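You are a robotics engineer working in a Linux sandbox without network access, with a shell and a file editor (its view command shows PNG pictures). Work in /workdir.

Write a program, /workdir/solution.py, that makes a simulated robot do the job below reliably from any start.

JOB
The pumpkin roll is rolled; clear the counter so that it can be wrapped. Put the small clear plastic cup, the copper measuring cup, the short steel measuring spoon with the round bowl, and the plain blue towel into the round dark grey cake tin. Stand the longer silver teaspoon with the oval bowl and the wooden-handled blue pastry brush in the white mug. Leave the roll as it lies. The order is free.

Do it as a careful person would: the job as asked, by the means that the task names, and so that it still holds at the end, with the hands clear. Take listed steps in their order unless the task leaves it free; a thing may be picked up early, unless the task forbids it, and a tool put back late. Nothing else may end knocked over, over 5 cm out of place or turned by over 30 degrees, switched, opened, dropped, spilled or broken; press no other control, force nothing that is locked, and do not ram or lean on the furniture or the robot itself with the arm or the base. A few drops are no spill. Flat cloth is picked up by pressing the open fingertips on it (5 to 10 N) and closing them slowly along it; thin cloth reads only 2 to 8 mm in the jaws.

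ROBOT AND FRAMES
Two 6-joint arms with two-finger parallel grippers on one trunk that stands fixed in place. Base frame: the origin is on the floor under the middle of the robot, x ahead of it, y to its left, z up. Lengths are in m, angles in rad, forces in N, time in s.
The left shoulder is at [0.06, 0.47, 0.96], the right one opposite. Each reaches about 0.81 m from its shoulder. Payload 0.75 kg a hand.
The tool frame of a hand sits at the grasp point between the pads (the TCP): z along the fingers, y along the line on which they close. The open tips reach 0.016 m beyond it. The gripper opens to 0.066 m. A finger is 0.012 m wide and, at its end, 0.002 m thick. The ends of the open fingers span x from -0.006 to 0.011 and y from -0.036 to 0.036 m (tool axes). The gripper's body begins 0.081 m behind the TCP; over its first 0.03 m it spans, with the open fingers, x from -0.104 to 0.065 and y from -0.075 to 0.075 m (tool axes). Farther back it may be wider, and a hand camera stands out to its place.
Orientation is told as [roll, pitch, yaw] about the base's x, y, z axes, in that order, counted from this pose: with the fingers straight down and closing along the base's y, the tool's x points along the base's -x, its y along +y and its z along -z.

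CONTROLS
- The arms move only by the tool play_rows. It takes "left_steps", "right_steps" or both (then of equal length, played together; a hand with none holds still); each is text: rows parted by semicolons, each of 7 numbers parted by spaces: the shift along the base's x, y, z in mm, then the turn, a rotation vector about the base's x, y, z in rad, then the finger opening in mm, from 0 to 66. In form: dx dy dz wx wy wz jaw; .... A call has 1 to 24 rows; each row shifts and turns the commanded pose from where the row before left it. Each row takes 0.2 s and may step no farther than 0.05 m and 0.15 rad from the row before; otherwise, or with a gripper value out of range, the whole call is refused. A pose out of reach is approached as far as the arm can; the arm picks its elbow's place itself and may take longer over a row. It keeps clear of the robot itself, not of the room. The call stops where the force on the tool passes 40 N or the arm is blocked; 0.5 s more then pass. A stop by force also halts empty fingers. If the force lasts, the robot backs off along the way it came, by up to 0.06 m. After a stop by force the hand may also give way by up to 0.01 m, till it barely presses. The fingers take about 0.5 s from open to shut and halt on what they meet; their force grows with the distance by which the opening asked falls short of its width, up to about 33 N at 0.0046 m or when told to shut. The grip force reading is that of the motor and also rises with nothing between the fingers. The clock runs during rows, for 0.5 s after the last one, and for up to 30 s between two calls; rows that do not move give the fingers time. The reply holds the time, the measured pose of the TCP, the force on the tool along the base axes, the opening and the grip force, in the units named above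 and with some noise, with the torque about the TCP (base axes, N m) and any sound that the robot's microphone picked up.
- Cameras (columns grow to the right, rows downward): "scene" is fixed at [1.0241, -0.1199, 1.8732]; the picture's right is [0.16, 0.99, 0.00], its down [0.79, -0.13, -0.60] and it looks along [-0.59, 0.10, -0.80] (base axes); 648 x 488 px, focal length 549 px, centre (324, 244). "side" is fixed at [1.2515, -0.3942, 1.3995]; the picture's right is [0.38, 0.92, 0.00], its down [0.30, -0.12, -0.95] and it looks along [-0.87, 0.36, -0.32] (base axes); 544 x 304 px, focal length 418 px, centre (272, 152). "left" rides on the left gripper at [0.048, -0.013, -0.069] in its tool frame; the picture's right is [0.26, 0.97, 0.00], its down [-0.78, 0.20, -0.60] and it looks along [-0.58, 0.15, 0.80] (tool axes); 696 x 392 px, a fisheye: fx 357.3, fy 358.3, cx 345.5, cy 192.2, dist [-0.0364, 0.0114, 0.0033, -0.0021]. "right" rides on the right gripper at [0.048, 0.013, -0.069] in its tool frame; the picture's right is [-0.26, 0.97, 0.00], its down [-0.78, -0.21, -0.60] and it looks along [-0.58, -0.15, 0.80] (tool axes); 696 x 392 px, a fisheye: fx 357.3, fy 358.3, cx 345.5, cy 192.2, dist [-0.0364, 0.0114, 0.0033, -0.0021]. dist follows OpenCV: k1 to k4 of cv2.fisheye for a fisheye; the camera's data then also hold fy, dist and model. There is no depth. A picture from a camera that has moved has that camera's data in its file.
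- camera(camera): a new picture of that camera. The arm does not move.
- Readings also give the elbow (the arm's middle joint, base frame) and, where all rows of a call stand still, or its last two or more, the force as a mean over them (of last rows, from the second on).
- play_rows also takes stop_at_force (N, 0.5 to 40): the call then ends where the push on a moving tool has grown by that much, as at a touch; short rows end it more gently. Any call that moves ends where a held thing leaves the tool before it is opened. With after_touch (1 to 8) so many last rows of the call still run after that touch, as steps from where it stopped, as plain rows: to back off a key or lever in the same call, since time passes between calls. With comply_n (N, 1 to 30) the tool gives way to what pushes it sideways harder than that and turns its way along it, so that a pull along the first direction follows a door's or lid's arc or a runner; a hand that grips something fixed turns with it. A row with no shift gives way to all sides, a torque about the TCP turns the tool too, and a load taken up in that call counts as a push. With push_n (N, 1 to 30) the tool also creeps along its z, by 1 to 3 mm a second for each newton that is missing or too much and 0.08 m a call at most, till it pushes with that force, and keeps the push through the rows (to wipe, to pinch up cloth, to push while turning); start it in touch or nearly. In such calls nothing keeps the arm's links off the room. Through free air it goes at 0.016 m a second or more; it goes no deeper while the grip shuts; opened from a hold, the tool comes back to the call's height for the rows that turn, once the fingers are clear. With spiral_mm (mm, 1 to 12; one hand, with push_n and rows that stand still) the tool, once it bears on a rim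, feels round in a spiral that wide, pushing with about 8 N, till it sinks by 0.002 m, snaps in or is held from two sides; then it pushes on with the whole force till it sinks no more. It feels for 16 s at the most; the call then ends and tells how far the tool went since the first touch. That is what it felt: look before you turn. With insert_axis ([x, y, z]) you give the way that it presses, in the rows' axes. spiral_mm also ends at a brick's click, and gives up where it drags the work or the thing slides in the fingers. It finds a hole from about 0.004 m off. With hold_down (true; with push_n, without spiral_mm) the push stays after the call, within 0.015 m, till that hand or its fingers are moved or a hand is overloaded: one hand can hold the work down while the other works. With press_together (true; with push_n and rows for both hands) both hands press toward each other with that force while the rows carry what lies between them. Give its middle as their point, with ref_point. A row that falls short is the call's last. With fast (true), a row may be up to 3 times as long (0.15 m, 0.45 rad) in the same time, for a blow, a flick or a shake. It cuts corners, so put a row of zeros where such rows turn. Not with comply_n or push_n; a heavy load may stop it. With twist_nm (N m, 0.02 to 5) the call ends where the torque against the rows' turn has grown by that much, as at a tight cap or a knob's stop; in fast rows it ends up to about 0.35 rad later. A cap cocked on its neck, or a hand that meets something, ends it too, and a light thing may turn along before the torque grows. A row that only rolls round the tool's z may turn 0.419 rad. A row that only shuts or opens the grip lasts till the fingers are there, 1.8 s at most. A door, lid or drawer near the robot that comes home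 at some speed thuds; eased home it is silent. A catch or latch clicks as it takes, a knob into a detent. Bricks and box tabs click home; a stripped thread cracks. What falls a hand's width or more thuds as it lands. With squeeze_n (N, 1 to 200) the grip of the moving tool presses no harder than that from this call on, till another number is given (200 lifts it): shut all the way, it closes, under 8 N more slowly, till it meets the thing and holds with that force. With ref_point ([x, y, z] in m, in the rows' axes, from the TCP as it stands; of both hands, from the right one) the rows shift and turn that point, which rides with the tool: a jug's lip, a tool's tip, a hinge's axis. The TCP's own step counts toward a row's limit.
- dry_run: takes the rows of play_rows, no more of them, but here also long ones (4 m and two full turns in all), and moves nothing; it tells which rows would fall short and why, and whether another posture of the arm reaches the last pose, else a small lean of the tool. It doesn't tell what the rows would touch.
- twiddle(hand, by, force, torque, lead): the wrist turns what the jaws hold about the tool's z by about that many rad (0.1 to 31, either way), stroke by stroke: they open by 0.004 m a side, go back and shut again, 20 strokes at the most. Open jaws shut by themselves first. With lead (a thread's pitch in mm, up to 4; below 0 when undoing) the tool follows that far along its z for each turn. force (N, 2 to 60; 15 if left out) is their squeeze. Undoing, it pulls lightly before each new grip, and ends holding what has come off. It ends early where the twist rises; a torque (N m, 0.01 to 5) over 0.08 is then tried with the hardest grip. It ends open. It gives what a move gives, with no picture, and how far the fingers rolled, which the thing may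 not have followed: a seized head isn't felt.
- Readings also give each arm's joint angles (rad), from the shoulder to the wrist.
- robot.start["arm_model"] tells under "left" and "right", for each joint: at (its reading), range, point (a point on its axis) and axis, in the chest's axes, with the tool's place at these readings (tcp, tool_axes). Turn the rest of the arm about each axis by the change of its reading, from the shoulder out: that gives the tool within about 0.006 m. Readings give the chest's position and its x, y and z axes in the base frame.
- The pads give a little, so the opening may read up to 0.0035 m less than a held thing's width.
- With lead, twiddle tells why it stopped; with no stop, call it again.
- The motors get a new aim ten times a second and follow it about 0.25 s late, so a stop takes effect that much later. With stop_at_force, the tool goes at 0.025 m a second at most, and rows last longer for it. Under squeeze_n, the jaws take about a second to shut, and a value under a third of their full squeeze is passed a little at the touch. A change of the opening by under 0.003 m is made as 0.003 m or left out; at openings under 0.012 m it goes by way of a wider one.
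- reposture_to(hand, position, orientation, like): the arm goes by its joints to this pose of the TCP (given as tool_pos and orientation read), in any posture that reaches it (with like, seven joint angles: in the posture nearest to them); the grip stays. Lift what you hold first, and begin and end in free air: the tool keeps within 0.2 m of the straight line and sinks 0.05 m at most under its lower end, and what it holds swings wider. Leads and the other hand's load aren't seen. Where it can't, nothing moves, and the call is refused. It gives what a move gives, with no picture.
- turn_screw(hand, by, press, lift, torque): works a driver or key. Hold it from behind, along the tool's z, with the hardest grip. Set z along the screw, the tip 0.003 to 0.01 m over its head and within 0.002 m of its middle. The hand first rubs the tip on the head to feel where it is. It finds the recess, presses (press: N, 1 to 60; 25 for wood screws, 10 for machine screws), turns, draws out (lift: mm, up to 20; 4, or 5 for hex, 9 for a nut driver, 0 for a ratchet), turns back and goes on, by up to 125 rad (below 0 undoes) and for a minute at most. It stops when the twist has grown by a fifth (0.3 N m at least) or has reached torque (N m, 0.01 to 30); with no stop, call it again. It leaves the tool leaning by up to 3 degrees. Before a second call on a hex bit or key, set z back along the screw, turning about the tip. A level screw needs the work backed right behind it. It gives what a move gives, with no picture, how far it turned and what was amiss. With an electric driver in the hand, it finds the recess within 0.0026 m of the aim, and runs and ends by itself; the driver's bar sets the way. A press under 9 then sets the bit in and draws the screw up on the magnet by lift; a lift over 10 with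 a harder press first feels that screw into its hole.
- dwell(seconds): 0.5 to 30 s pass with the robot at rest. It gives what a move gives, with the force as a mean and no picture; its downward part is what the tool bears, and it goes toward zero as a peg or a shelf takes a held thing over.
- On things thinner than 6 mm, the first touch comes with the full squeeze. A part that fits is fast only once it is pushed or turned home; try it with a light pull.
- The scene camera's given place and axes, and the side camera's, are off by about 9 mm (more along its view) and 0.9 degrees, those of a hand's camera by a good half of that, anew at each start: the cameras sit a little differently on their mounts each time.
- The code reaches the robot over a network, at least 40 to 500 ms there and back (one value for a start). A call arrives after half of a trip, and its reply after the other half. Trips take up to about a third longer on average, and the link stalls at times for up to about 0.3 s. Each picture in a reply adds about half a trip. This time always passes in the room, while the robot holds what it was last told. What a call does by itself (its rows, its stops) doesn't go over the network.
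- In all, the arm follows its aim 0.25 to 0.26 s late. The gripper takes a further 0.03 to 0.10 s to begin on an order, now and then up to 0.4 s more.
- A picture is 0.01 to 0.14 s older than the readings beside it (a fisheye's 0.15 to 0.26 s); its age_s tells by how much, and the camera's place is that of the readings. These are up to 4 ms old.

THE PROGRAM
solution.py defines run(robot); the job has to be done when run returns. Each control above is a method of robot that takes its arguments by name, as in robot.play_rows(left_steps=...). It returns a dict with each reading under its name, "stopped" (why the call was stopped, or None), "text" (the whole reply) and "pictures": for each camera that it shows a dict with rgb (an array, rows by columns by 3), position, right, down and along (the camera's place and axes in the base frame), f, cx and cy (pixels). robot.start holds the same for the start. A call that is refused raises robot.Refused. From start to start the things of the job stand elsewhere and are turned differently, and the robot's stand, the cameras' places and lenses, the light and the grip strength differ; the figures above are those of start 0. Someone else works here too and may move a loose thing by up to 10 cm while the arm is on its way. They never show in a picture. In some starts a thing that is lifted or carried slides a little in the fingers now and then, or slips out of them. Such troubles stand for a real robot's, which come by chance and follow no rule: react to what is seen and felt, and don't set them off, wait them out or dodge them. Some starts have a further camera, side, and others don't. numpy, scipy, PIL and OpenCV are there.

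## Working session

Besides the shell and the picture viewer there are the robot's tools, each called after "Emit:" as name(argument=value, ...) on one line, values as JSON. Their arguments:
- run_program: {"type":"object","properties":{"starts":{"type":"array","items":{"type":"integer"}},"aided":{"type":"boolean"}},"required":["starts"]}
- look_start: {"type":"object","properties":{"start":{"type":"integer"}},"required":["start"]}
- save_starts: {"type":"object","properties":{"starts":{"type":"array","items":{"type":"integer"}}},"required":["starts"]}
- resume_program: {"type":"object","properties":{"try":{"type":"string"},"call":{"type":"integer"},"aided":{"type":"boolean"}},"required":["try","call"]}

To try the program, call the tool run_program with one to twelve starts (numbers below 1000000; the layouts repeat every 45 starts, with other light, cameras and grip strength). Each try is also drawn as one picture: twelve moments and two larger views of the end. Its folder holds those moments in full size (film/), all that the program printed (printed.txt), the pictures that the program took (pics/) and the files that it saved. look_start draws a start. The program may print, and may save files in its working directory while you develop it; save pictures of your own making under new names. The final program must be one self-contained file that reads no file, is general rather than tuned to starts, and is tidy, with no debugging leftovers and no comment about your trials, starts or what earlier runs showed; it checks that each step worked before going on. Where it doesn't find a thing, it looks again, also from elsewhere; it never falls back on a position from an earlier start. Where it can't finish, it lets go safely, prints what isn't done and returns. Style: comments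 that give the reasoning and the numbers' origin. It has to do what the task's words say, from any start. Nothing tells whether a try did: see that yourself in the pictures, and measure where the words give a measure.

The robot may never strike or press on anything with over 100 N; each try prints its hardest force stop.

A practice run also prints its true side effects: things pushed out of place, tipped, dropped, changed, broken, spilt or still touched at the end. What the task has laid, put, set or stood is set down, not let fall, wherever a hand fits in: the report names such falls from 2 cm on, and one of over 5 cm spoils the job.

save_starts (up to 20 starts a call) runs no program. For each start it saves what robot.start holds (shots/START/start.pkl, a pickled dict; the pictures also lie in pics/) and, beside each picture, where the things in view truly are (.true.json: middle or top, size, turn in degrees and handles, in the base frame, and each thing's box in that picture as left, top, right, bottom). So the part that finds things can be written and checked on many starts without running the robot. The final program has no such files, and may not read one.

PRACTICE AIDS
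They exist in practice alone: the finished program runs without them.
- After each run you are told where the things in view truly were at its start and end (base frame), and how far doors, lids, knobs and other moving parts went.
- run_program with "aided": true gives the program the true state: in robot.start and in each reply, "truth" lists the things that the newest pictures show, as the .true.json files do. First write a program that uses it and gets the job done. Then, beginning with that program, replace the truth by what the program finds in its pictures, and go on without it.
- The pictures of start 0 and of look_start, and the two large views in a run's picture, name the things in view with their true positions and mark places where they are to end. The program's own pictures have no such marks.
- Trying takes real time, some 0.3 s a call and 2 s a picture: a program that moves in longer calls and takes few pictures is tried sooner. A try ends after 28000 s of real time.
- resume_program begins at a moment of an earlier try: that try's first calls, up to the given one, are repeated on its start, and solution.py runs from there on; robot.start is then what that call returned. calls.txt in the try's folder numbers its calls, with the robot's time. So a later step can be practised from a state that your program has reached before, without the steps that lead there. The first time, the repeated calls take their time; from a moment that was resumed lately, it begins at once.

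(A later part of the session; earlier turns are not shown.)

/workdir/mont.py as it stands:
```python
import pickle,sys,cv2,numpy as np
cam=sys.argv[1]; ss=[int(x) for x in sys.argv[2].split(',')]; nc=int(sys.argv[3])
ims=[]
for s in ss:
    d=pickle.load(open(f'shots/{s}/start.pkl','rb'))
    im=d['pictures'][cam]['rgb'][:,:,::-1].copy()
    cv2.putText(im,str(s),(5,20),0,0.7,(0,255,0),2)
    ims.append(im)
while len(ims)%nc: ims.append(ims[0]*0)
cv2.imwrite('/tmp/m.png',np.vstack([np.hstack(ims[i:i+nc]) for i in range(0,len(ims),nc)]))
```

View /tmp/m.png

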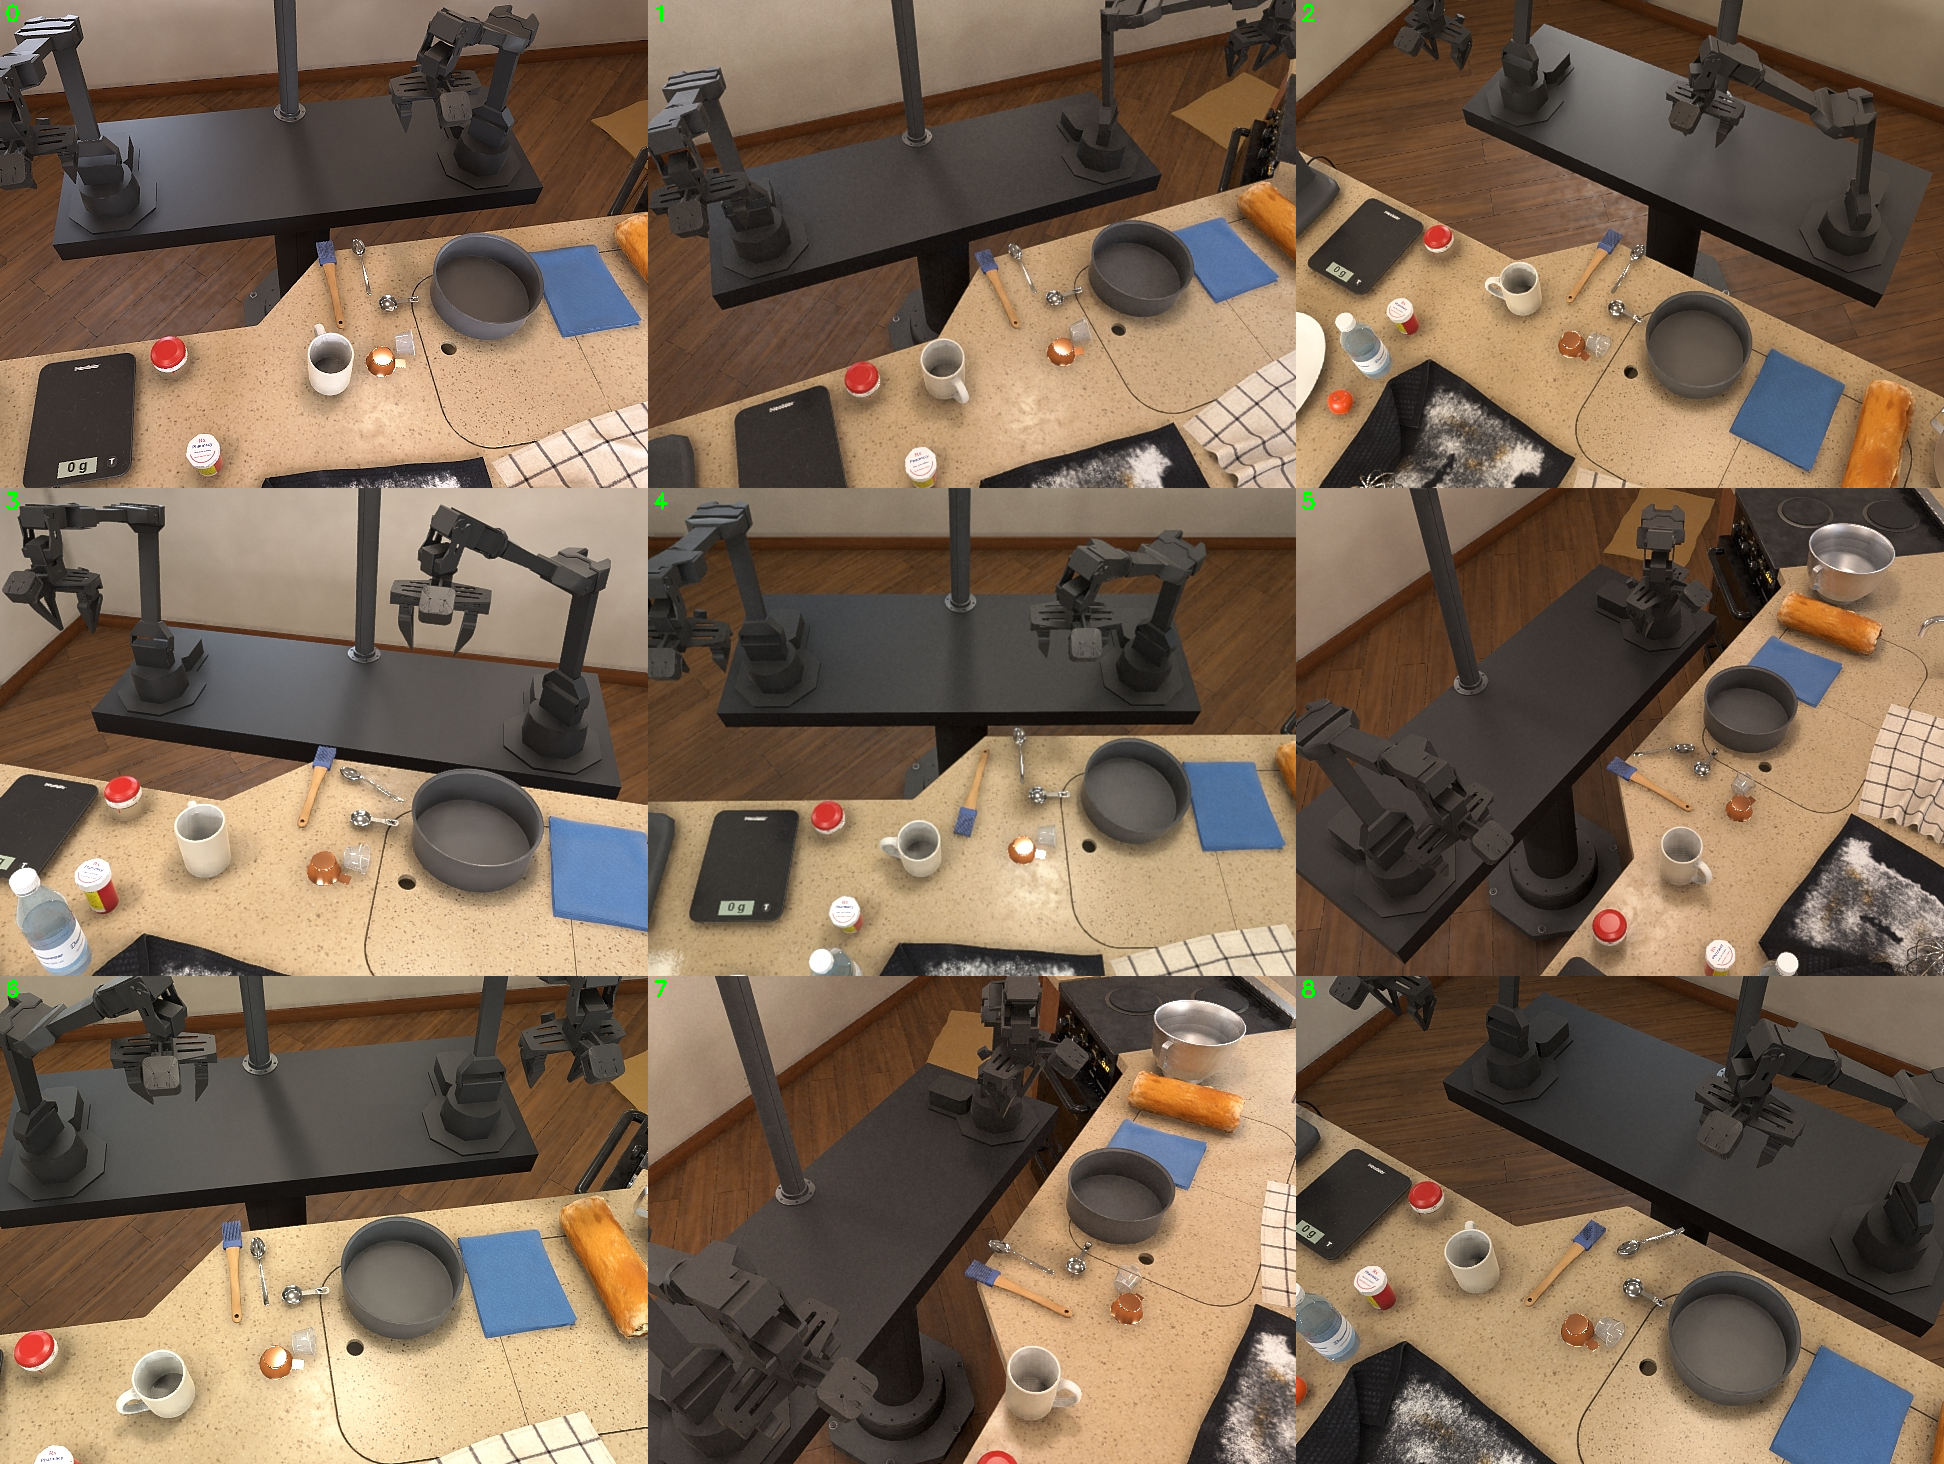

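```bash
cd /workdir; python3 - <<'E'
import pickle,os,numpy as np
np.set_printoptions(precision=3,suppress=True,linewidth=200)
for s in range(40):
    d=pickle.load(open(f'shots/{s}/start.pkl','rb'))
    p=d['pictures']
    print(s,d['left_tool_pos'],d['right_tool_pos'],d['chest position'],p['scene']['position'],p['scene']['f'],p['scene']['rgb'].shape,p['left']['f'],p['left']['rgb'].shape, p['side']['position'] if 'side' in p else None, d['left_orientation'], d['right_orientation'])
E
python3 mont.py left 0,1,2,3,4,5,6,7,8,9,10,11 3
```

```text
0 [0.2956, 0.1943, 1.1926] [0.3005, -0.4703, 1.1581] [0.0001, 0.0, 0.96] [ 1.024 -0.12   1.873] 548.6 (488, 648, 3) 357.3 (392, 696, 3) [ 1.252 -0.394  1.399] [0.005, 0.007, -0.002] [-0.002, 0.007, 0.0]
1 [0.2349, 0.676, 1.1834] [0.3005, -0.4701, 1.1585] [-0.0001, -0.0001, 0.9599] [ 1.028 -0.254  1.873] 527.5 (488, 648, 3) 357.3 (392, 696, 3) [1.397 0.3   1.355] [-0.021, 0.019, 0.002] [0.0, 0.005, 0.002]
2 [0.2524, 0.1434, 1.1924] [0.3005, -0.47, 1.1579] [0.0001, -0.0002, 0.96] [1.125 0.455 2.186] 670.4 (488, 648, 3) 357.3 (392, 696, 3) [1.248 0.564 1.286] [0.009, 0.005, 0.0] [0.0, 0.009, -0.004]
3 [0.2953, 0.197, 1.1922] [0.3008, -0.4703, 1.1579] [-0.0001, 0.0, 0.9601] [1.141 0.221 1.698] 586.1 (488, 648, 3) 357.3 (392, 696, 3) [ 1.176 -0.423  1.468] [0.009, 0.005, 0.0] [-0.002, 0.009, 0.002]
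4 [0.2974, 0.1939, 1.1926] [0.301, -0.4699, 1.1587] [0.0, 0.0, 0.9598] [0.94  0.002 1.942] 538.7 (488, 648, 3) 357.3 (392, 696, 3) [0.739 0.89  1.508] [0.007, 0.005, -0.002] [0.002, 0.005, -0.004]
5 [0.2591, 0.1316, 1.1922] [0.3006, -0.4701, 1.1585] [-0.0, 0.0, 0.9599] [ 0.818 -0.747  2.105] 670.4 (488, 648, 3) 357.3 (392, 696, 3) [1.514 0.459 1.55 ] [0.009, 0.005, -0.001] [0.0, 0.005, -0.003]
6 [0.3006, 0.4704, 1.1891] [0.2552, -0.1381, 1.1924] [-0.0, -0.0001, 0.96] [ 0.985 -0.009  1.858] 594.7 (488, 648, 3) 357.3 (392, 696, 3) [1.329 0.003 1.343] [0.0, 0.007, 0.002] [-0.009, 0.005, 0.002]
7 [0.2653, 0.1177, 1.191] [0.3007, -0.4703, 1.1583] [0.0, 0.0, 0.9601] [ 0.631 -0.635  1.792] 596.6 (488, 648, 3) 357.3 (392, 696, 3) [1.284 0.075 1.299] [0.005, 0.005, -0.002] [-0.002, 0.005, -0.003]
8 [0.2974, 0.1927, 1.1923] [0.3008, -0.4696, 1.1588] [-0.0, -0.0, 0.96] [0.886 0.359 1.886] 603.2 (488, 648, 3) 357.3 (392, 696, 3) [ 1.225 -0.319  1.472] [0.007, 0.007, 0.0] [0.002, 0.005, 0.003]
9 [0.3003, 0.4701, 1.1579] [0.3007, -0.4699, 1.1581] [0.0001, -0.0002, 0.96] [ 0.285 -0.651  1.803] 670.4 (488, 648, 3) 357.3 (392, 696, 3) [ 1.017 -0.633  1.443] [0.002, 0.008, 0.002] [0.0, 0.005, -0.002]
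10 [0.2898, 0.2051, 1.1923] [0.3007, -0.47, 1.158] [0.0, -0.0001, 0.9599] [1.017 0.177 1.919] 633.0 (488, 648, 3) 357.3 (392, 696, 3) [ 1.138 -0.646  1.386] [0.005, 0.007, -0.002] [0.001, 0.007, 0.002]
11 [0.2955, 0.1956, 1.1921] [0.3003, -0.4707, 1.158] [-0.0002, -0.0002, 0.9602] [ 0.939 -0.179  1.945] 535.5 (488, 648, 3) 357.3 (392, 696, 3) [ 1.345 -0.256  1.306] [0.007, 0.009, -0.002] [-0.002, 0.007, 0.002]
12 [0.2947, 0.1977, 1.1922] [0.3004, -0.4697, 1.1585] [0.0, -0.0, 0.96] [ 1.063 -0.233  1.815] 546.0 (488, 648, 3) 357.3 (392, 696, 3) [1.19  0.531 1.432] [0.009, 0.007, 0.002] [0.001, 0.007, 0.0]
13 [0.264, 0.1207, 1.1914] [0.2613, -0.1257, 1.1913] [-0.0001, 0.0, 0.96] [1.221 0.074 1.564] 643.7 (488, 648, 3) 357.3 (392, 696, 3) [1.446 0.76  1.49 ] [0.009, 0.007, -0.001] [-0.01, 0.007, 0.001]
14 [0.2859, 0.2091, 1.1927] [0.3004, -0.4701, 1.1586] [-0.0001, 0.0, 0.96] [ 1.072 -0.192  1.839] 531.9 (488, 648, 3) 357.3 (392, 696, 3) [1.178 0.629 1.394] [0.005, 0.007, -0.002] [-0.002, 0.006, 0.003]
15 [0.3009, 0.47, 1.1887] [0.2925, -0.2012, 1.1922] [0.0001, -0.0, 0.9601] [0.982 0.041 1.793] 600.7 (488, 648, 3) 357.3 (392, 696, 3) [ 1.235 -0.678  1.607] [0.002, 0.007, -0.003] [-0.009, 0.005, 0.0]
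16 [0.3002, 0.4698, 1.1583] [0.3004, -0.4701, 1.1584] [0.0002, 0.0, 0.96] [0.756 0.506 1.85 ] 466.7 (488, 648, 3) 357.3 (392, 696, 3) [1.619 0.251 1.494] [0.002, 0.005, 0.002] [-0.002, 0.007, -0.002]
17 [0.2601, 0.1295, 1.1916] [0.3006, -0.4695, 1.1583] [-0.0002, -0.0001, 0.9601] [ 1.076 -0.461  1.593] 576.3 (488, 648, 3) 357.3 (392, 696, 3) [1.19  0.385 1.439] [0.01, 0.005, 0.0] [0.002, 0.005, 0.004]
18 [0.2591, 0.1315, 1.1916] [0.3007, -0.4699, 1.1579] [0.0001, -0.0, 0.9599] [ 0.409 -0.682  1.811] 570.7 (488, 648, 3) 357.3 (392, 696, 3) [1.236 0.178 1.437] [0.01, 0.005, 0.0] [0.0, 0.007, 0.0]
19 [0.3007, 0.4702, 1.1892] [0.2843, -0.212, 1.192] [-0.0, 0.0001, 0.96] [ 0.732 -0.588  1.653] 498.1 (488, 648, 3) 357.3 (392, 696, 3) [ 1.522 -0.388  1.319] [0.002, 0.007, -0.003] [-0.009, 0.007, 0.0]
20 [0.255, 0.1396, 1.1924] [0.2604, -0.1274, 1.192] [0.0003, 0.0, 0.96] [0.927 0.133 1.781] 605.8 (488, 648, 3) 357.3 (392, 696, 3) [ 1.163 -0.186  1.269] [0.009, 0.004, 0.002] [-0.009, 0.005, 0.002]
21 [0.3006, 0.4702, 1.1892] [0.2649, -0.1192, 1.1915] [-0.0001, -0.0001, 0.9601] [ 0.751 -0.386  1.85 ] 428.2 (488, 648, 3) 357.3 (392, 696, 3) [ 1.315 -0.208  1.38 ] [0.0, 0.005, 0.0] [-0.007, 0.005, 0.0]
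22 [0.2627, 0.124, 1.1924] [0.3003, -0.4698, 1.1583] [-0.0002, 0.0002, 0.96] [0.825 0.439 1.89 ] 461.0 (488, 648, 3) 357.3 (392, 696, 3) [ 1.275 -0.416  1.404] [0.009, 0.005, -0.002] [0.0, 0.007, -0.002]
23 [0.3064, 0.2854, 1.1931] [0.3005, -0.4701, 1.1583] [-0.0001, 0.0002, 0.9601] [ 0.59  -0.692  1.767] 560.6 (488, 648, 3) 357.3 (392, 696, 3) [ 1.321 -0.142  1.325] [0.007, 0.005, 0.0] [0.0, 0.007, 0.0]
24 [0.2901, 0.2046, 1.1925] [0.3007, -0.4701, 1.1582] [-0.0001, -0.0, 0.9599] [0.72  0.759 1.758] 447.8 (488, 648, 3) 357.3 (392, 696, 3) [ 1.36  -0.098  1.431] [0.007, 0.005, 0.0] [-0.002, 0.005, -0.002]
25 [0.2797, 0.2176, 1.1924] [0.3004, -0.4699, 1.1587] [-0.0001, 0.0001, 0.96] [ 1.057 -0.173  1.787] 540.0 (488, 648, 3) 357.3 (392, 696, 3) [0.788 0.822 1.49 ] [0.007, 0.006, -0.002] [0.002, 0.005, -0.004]
26 [0.2547, 0.1384, 1.1923] [0.3005, -0.4697, 1.158] [-0.0, 0.0001, 0.96] [1.051 0.514 1.597] 558.1 (488, 648, 3) 357.3 (392, 696, 3) [1.315 0.002 1.402] [0.007, 0.005, -0.002] [0.002, 0.007, 0.004]
27 [0.2651, 0.2348, 1.1926] [0.3001, -0.4697, 1.1586] [0.0001, 0.0001, 0.9601] [0.275 0.811 1.757] 452.4 (488, 648, 3) 357.3 (392, 696, 3) [1.301 0.413 1.268] [0.005, 0.007, -0.002] [0.002, 0.005, 0.004]
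28 [0.2937, 0.1989, 1.1922] [0.3007, -0.4697, 1.1581] [0.0002, 0.0, 0.9601] [ 0.338 -0.662  1.837] 669.4 (488, 648, 3) 357.3 (392, 696, 3) [1.289 0.192 1.499] [0.009, 0.005, 0.0] [0.002, 0.009, -0.002]
29 [0.3007, 0.4702, 1.1891] [0.2595, -0.1301, 1.192] [0.0, -0.0001, 0.9601] [1.014 0.239 1.802] 528.4 (488, 648, 3) 357.3 (392, 696, 3) [1.503 0.596 1.53 ] [0.002, 0.007, 0.002] [-0.011, 0.005, 0.0]
30 [0.3048, 0.1809, 1.192] [0.3008, -0.47, 1.1581] [-0.0002, 0.0001, 0.96] [ 1.017 -0.589  1.661] 573.9 (488, 648, 3) 357.3 (392, 696, 3) [ 1.389 -0.25   1.341] [0.009, 0.005, 0.0] [0.002, 0.007, -0.004]
31 [0.261, 0.1274, 1.1922] [0.3009, -0.4702, 1.1579] [0.0, -0.0, 0.9601] [0.39  0.784 1.673] 454.3 (488, 648, 3) 357.3 (392, 696, 3) [0.973 0.673 1.387] [0.009, 0.005, 0.0] [-0.002, 0.007, 0.003]
32 [0.2697, 0.2298, 1.2127] [0.3005, -0.47, 1.1587] [-0.0001, 0.0001, 0.9602] [ 1.122 -0.17   1.79 ] 526.3 (488, 648, 3) 357.3 (392, 696, 3) [1.221 0.486 1.497] [0.007, 0.007, -0.002] [0.0, 0.005, -0.005]
33 [0.2621, 0.1254, 1.1912] [0.262, -0.1242, 1.1918] [0.0001, -0.0, 0.96] [ 0.634 -0.414  1.816] 497.5 (488, 648, 3) 357.3 (392, 696, 3) [1.121 0.388 1.475] [0.011, 0.007, 0.0] [-0.008, 0.005, 0.0]
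34 [0.3045, 0.1811, 1.1925] [0.3002, -0.4705, 1.1587] [-0.0001, -0.0001, 0.9599] [ 0.955 -0.577  1.72 ] 597.2 (488, 648, 3) 357.3 (392, 696, 3) [ 1.615 -0.513  1.492] [0.007, 0.007, -0.002] [-0.002, 0.005, -0.005]
35 [0.2615, 0.1262, 1.1922] [0.3005, -0.4701, 1.1582] [-0.0, -0.0001, 0.9601] [0.927 0.643 1.607] 512.2 (488, 648, 3) 357.3 (392, 696, 3) [ 1.297 -0.308  1.34 ] [0.011, 0.005, 0.0] [-0.002, 0.007, -0.002]
36 [0.2894, 0.2054, 1.1929] [0.3006, -0.4701, 1.1582] [-0.0, 0.0001, 0.96] [ 0.995 -0.314  1.869] 551.4 (488, 648, 3) 357.3 (392, 696, 3) [1.364 0.027 1.48 ] [0.007, 0.005, 0.0] [-0.002, 0.005, 0.0]
37 [0.3006, 0.4703, 1.1584] [0.3005, -0.4696, 1.1583] [-0.0001, -0.0, 0.9601] [ 0.839 -0.425  1.863] 530.0 (488, 648, 3) 357.3 (392, 696, 3) [1.289 0.813 1.637] [0.0, 0.005, -0.002] [0.0, 0.009, -0.003]
38 [0.2593, 0.1304, 1.1918] [0.2657, -0.1183, 1.1914] [0.0, 0.0001, 0.9599] [1.123 0.069 1.573] 582.7 (488, 648, 3) 357.3 (392, 696, 3) [1.449 0.601 1.399] [0.009, 0.005, 0.0] [0.002, 0.0, 0.004]
39 [0.2619, 0.1262, 1.1915] [0.3003, -0.4701, 1.158] [-0.0001, -0.0001, 0.9599] [ 0.731 -0.459  1.888] 581.0 (488, 648, 3) 357.3 (392, 696, 3) [ 1.22  -0.256  1.486] [0.01, 0.005, 0.0] [0.0, 0.007, -0.004]
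```

View /tmp/m.png

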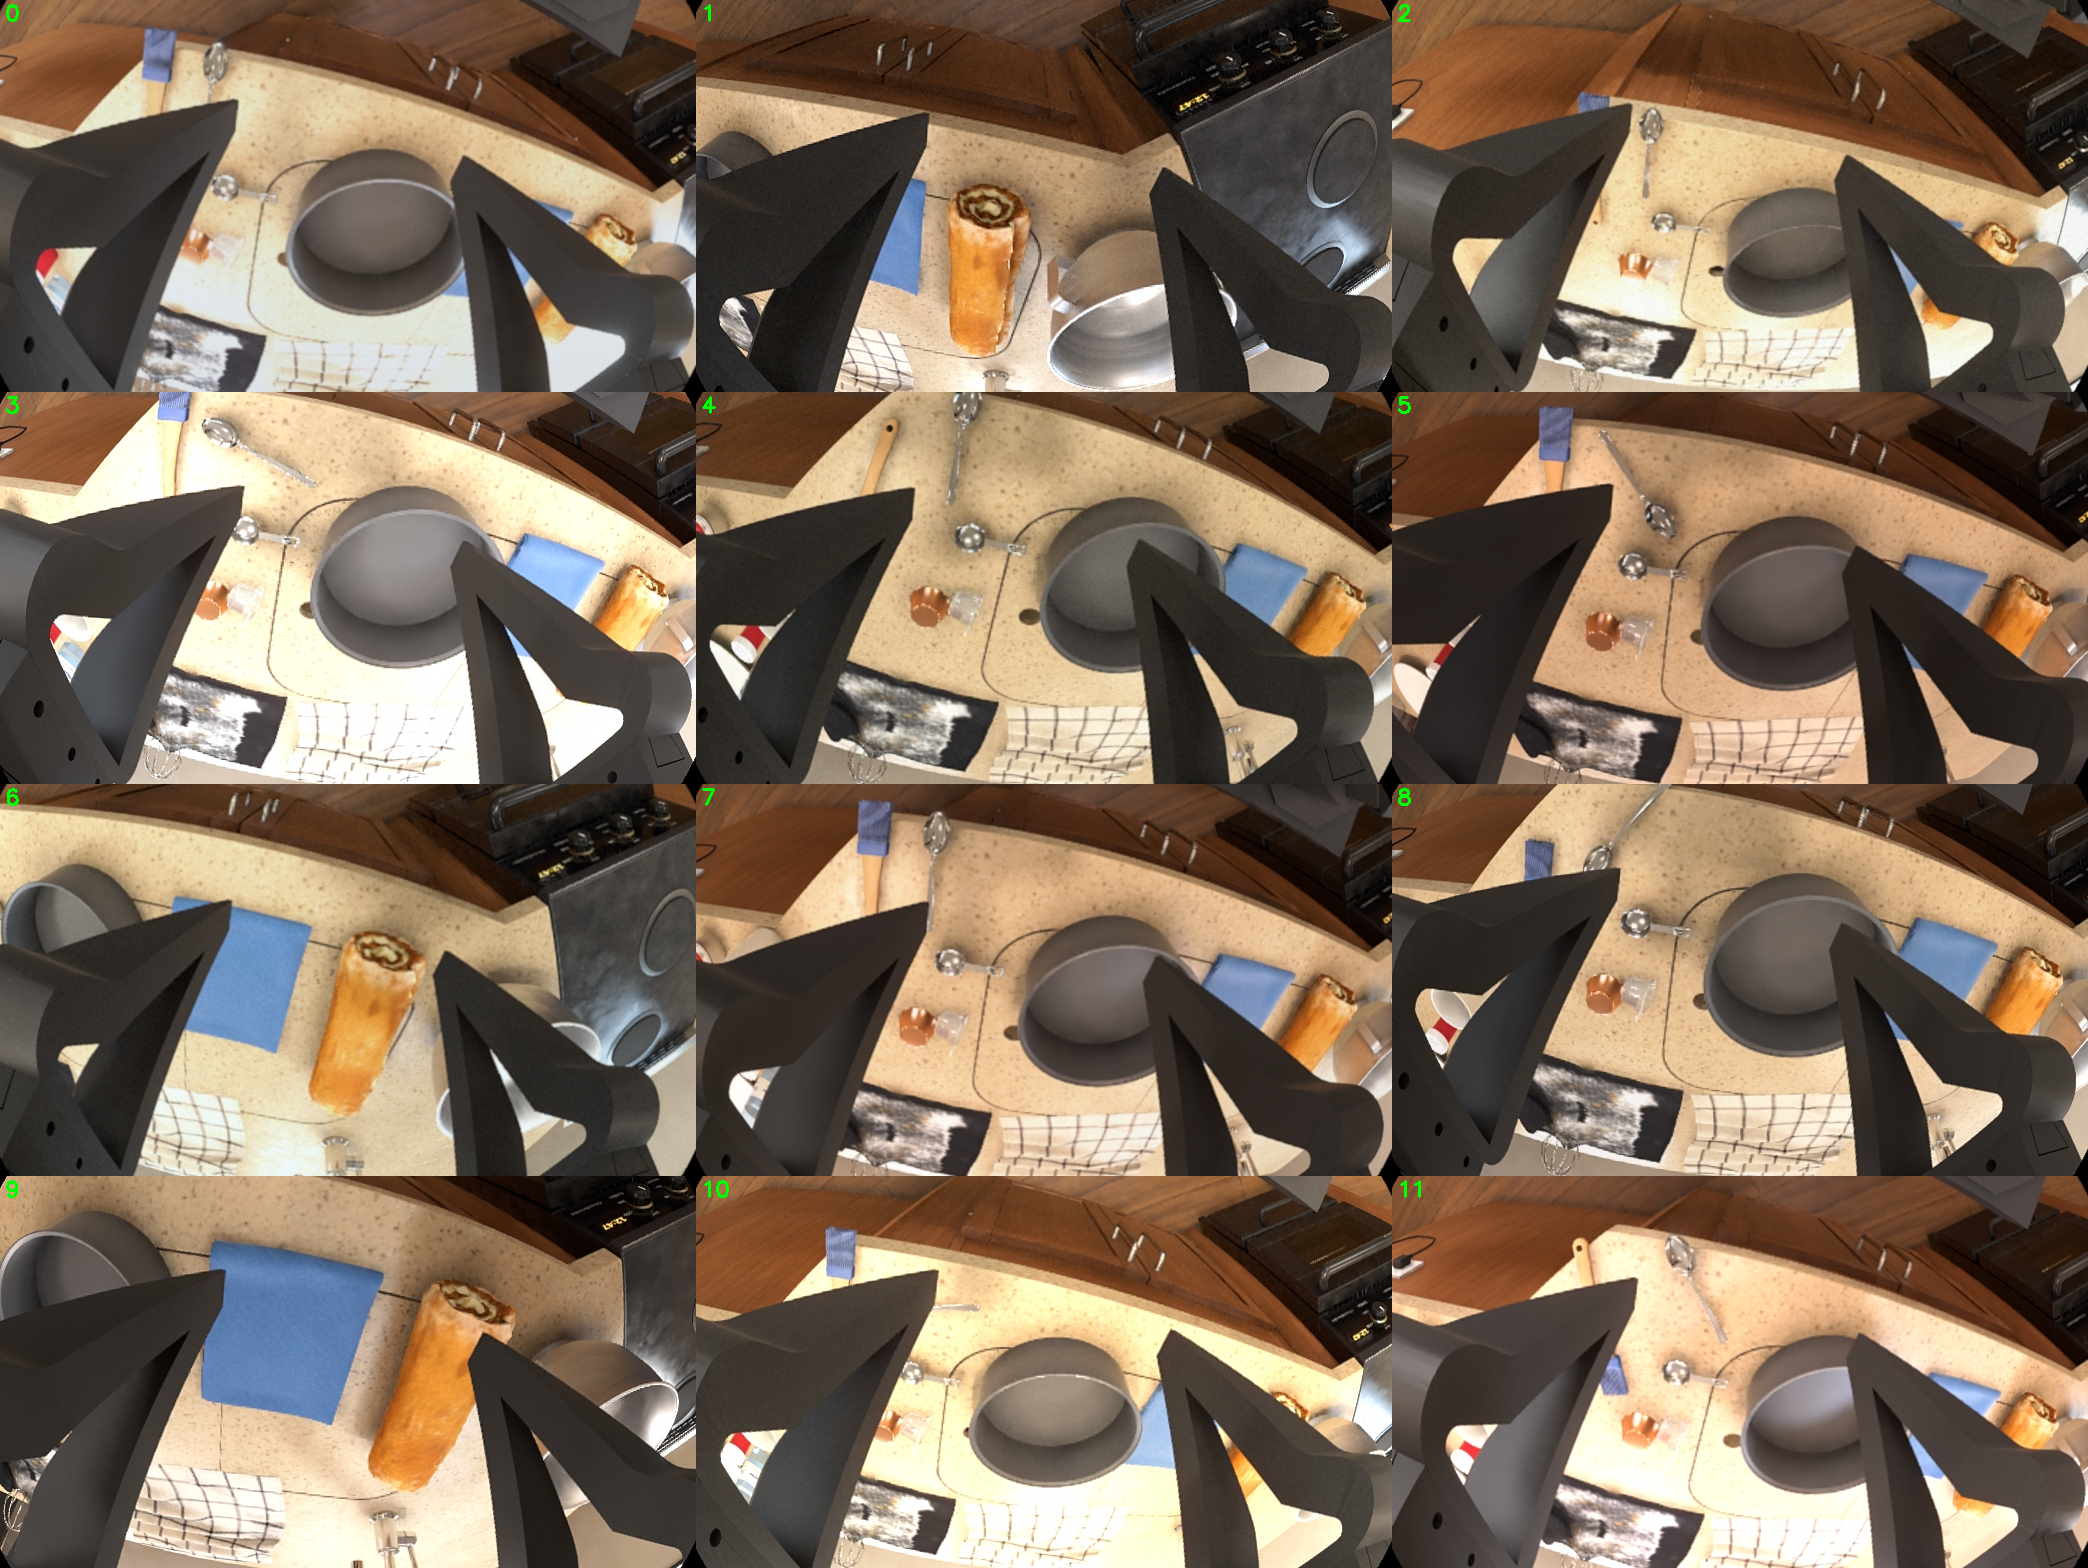

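```bash
cd /workdir; cat > common.py <<'E'
import pickle,json,os,numpy as np,cv2
np.set_printoptions(precision=4,suppress=True,linewidth=200)
def load(s):
    d=pickle.load(open(f'/workdir/shots/{s}/start.pkl','rb'))
    T={}
    for c in ('scene','left','right','side'):
        f=f'/workdir/shots/{s}/pics/000_{c}.true.json'
        if os.path.exists(f):
            for t in json.load(open(f))['things']:
                T.setdefault(t['name'],dict(t,boxes={}))
                if 'box' in t: T[t['name']]['boxes'][c]=t['box']
    return d,T
def montage(ims,nc,path='/tmp/m.png'):
    h=max(i.shape[0] for i in ims); w=max(i.shape[1] for i in ims)
    ims=[cv2.copyMakeBorder(i if i.ndim==3 else cv2.cvtColor(i,cv2.COLOR_GRAY2BGR),0,h-i.shape[0],0,w-i.shape[1],cv2.BORDER_CONSTANT) for i in ims]
    while len(ims)%nc: ims.append(ims[0]*0)
    cv2.imwrite(path,np.vstack([np.hstack(ims[i:i+nc]) for i in range(0,len(ims),nc)]))
E
python3 - <<'E'
from common import *
ims=[]
for s in [3,13,17,26,38,35,7,9,31]:
    d,T=load(s)
    b=T['small clear cup']['boxes']['scene']; cx=(b[0]+b[2])//2; cy=(b[1]+b[3])//2
    im=cv2.getRectSubPix(d['pictures']['scene']['rgb'][:,:,::-1].copy(),(130,110),(cx-8,cy-15))
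    ims.append(cv2.resize(im,None,fx=4.5,fy=4.5,interpolation=cv2.INTER_CUBIC))
montage(ims,3)
names=set()
for s in range(40):
    d,T=load(s)
    for n,t in T.items():
        if n not in names:
            names.add(n); dx=np.array(T['cake tin']['centre'])-[.505,.3,.947]; print(s,n,np.array(t['centre'])-dx,t.get('size'),t.get('yaw'),t.get('foot_top_z'))
E
```

```text
0 small clear cup [0.595 0.117 0.936] [0.061, 0.046, 0.033] 132.0 [0.9, 0.973]
0 cake tin [0.505 0.3   0.947] [0.21, 0.207, 0.075] 90.0 [0.909, 0.985]
0 copper measuring cup [0.618 0.079 0.925] [0.074, 0.056, 0.03] 78.0 [0.91, 0.94]
0 steel measuring spoon [0.5   0.134 0.917] [0.084, 0.036, 0.014] 90.0 [0.91, 0.924]
0 plain tea towel [0.519 0.51  0.912] None None None
0 teaspoon [0.4   0.08  0.917] [0.14, 0.029, 0.014] -180.0 [0.91, 0.924]
0 mug [ 0.61  -0.032  0.957] [0.116, 0.078, 0.095] -171.0 [0.91, 1.005]
0 pastry brush [0.43  0.01  0.916] [0.206, 0.036, 0.011] 180.0 [0.91, 0.921]
0 dial [ 0.56  -0.31   0.958] None None None
0 kitchen timer [ 0.56  -0.31   0.927] [0.062, 0.062, 0.034] 100.0 [0.91, 0.944]
0 stand mixer speed dial [ 0.625 -0.667  1.198] None None None
0 kitchen scale [ 0.64  -0.46   0.919] [0.17, 0.22, 0.018] 90.0 [0.91, 0.928]
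0 left sink cover [0.62  0.307 0.903] [0.295, 0.359, 0.012] 90.0 [0.897, 0.909]
1 steel handled bowl [0.478 0.85  0.984] [0.241, 0.211, 0.147] -110.0 [0.91, 1.057]
1 pumpkin roll [0.53  0.681 0.945] None None None
3 stand mixer head [ 0.699 -0.74   1.196] None None None
3 kitchen scale tare button [ 0.726 -0.405  0.929] None None None
4 stand mixer [ 0.71  -0.74   1.022] [0.254, 0.35, 0.224] 90.0 [0.91, 1.134]
6 right sink cover [0.619 0.603 0.903] [0.295, 0.359, 0.012] 90.0 [0.897, 0.909]
```

View /tmp/m.png

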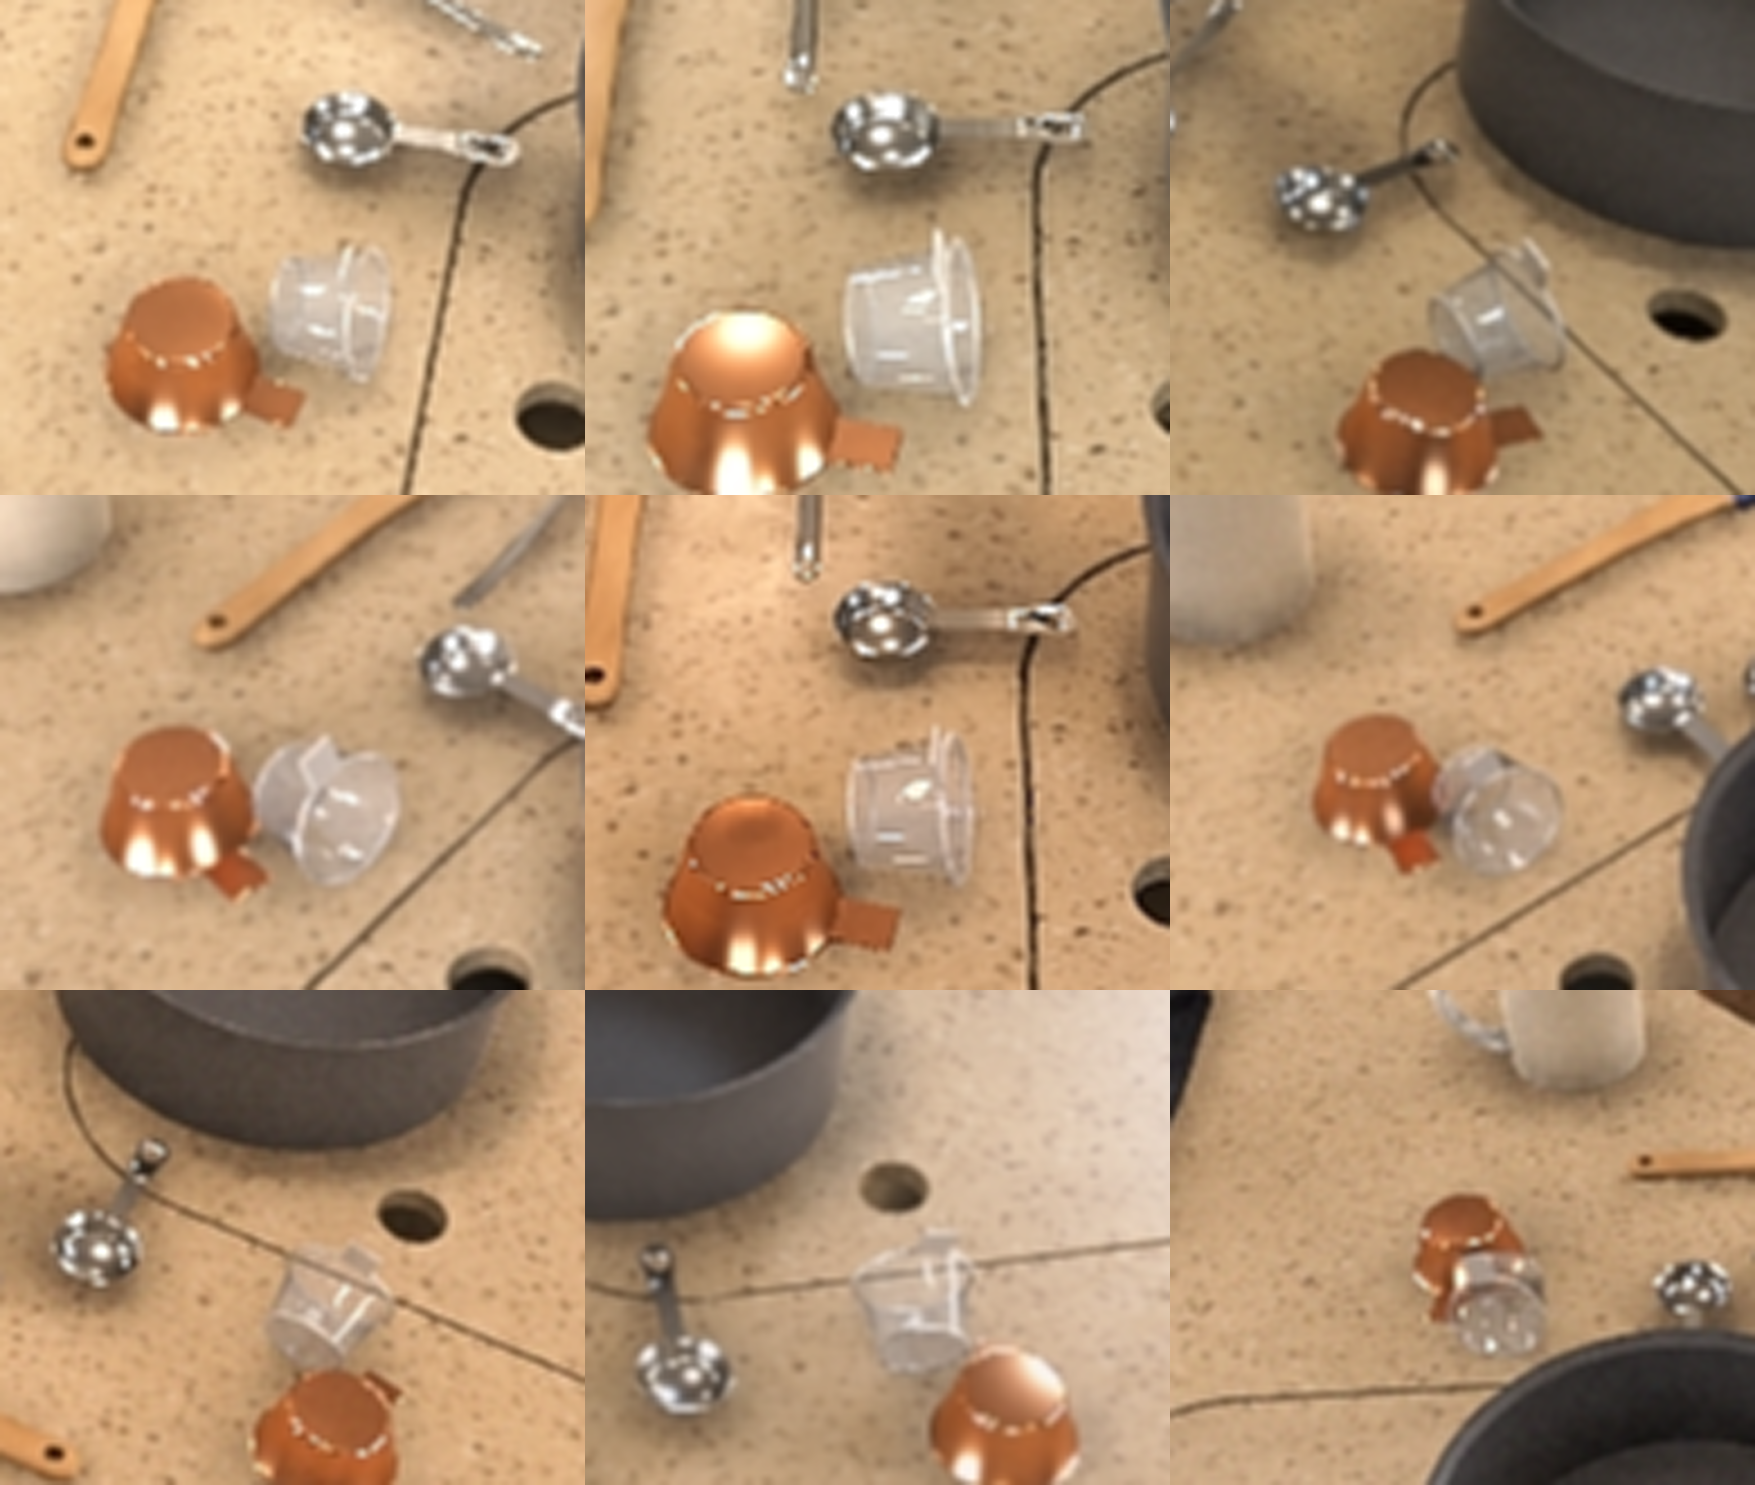

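```bash
cd /workdir; mkdir -p exp; cat > exp/lib0.py <<'E'
import numpy as np, pickle, time
from scipy.spatial.transform import Rotation as Rot
np.set_printoptions(precision=4,suppress=True,linewidth=200)
DOWN=np.diag([-1.,1,-1])
def R_of(rpy): return Rot.from_euler('xyz',rpy).as_matrix()@DOWN
def rz(a): return Rot.from_rotvec([0,0,a]).as_matrix()
def ry(a): return Rot.from_rotvec([0,a,0]).as_matrix()
def ori(az,tilt,roll=0): return rz(az)@ry(-tilt)@rz(roll)@DOWN
LOG=[]
class H:
    def __init__(s,robot,side):
        s.r=robot; s.side=side; s.last=robot.start
        s.p=np.array(robot.start[side+'_tool_pos']); s.R=R_of(robot.start[side+'_orientation']); s.jaw=66
    def meas(s): return np.array(s.last[s.side+'_tool_pos']),R_of(s.last[s.side+'_orientation'])
    def go(s,p,R=None,jaw=None,step=0.03,ang=0.12,hold=0,tag='',**kw):
        p=np.array(p,float); R=s.R if R is None else R
        if jaw is not None: s.jaw=jaw
        w=Rot.from_matrix(R@s.R.T).as_rotvec(); d=p-s.p
        n=max(1,int(np.ceil(max(np.linalg.norm(d)/step,np.linalg.norm(w)/ang))))
        rows=['%.3f %.3f %.3f %.5f %.5f %.5f %.1f'%(*(d/n*1000),*(w/n),s.jaw)]*n+['0 0 0 0 0 0 %.1f'%s.jaw]*hold
        while rows:
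            t=time.time()
            s.last=s.r.play_rows(**{s.side+'_steps':';'.join(rows[:24])},**kw); rows=rows[24:]
            if s.last['stopped']: break
        s.p,s.R=p,R
        s.show(tag,time.time()-t)
        return s.last
    def show(s,tag='',t=0):
        mp,mR=s.meas(); L=s.last
        print(tag,'t %.1f'%L['time'],'cmd',s.p,'err mm',((mp-s.p)*1000).round(1),'deg',np.degrees(Rot.from_matrix(mR@s.R.T).as_rotvec()).round(1),'F',L[s.side+'_force'],'open',L[s.side+'_opening'],L[s.side+'_grasp_force'],'q',L[s.side+'_joint angles'],L['stopped'],list(L.get('pictures',{})),'%.1fs'%t,flush=True)
    def pic(s,cam=None,tag=''):
        r=s.r.camera(camera=cam or s.side)
        LOG.append(dict(tag=tag,cam=cam or s.side,reply=r,last={k:v for k,v in s.last.items() if k!='pictures'},cmd=(s.p,s.R)))
        return r
def save(robot): pickle.dump(dict(start=robot.start,log=LOG),open('log.pkl','wb'))
E
cat > exp/e1.py <<'E'
def run(robot):
    h=H(robot,'left')
    T={t['name']:t for t in robot.start['truth']}
    off=np.array(T['cake tin']['centre'])-[.505,.3,.947]
    c=np.array(T['copper measuring cup']['centre'])
    az=np.arctan2(c[1]-.47,c[0]-.06)
    r=h.go(h.p+[0,0,0.001]); print(r['text'])
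    r=h.pic(); print(r['text'],r.keys())
    D=np.radians
    u=np.array([np.cos(az),np.sin(az),0])
    for k,(p,R) in enumerate([
        (np.array([.42,.12,1.13])+off,ori(az,0)),
        (np.array([.40,.12,1.08])+off,ori(az,D(-15))),
        (np.array([.40,.10,1.08])+off,ori(0,D(0))),
        (np.array([.40,.10,1.08])+off,ori(D(-90),D(0))),
        (np.array([.47,.13,1.12])+off,ori(az,D(25),D(-120))),
        (np.array([.52,.12,1.10])+off,ori(az,D(35),D(-165))),
        (np.array([.45,.15,1.12])+off,ori(az,D(10),D(-60))),
        (c-u*.12+[0,0,.16],ori(az,D(20))),
        (c-u*.08+[0,0,.11],ori(az,D(30))),
        (c-u*.06+[0,0,.08],ori(az,D(35))),
        (c-u*.10+[0,0,.2],ori(az,D(30))),
        (np.array([.40,.40,1.15])+off,ori(0,D(0))),
        (np.array([.45,.48,1.05])+off,ori(0,D(0))),
        ]):
        h.go(p,R,hold=2,tag=str(k))
        h.pic(tag=str(k))
        if k in (3,9): h.pic('scene'); h.pic('side')
    h.go(h.p,jaw=0,hold=4); h.pic()
    h.go(h.p,jaw=30,hold=4); h.pic()
    save(robot)
E
cat exp/lib0.py exp/e1.py > solution.py
```

```text
(no output)
```

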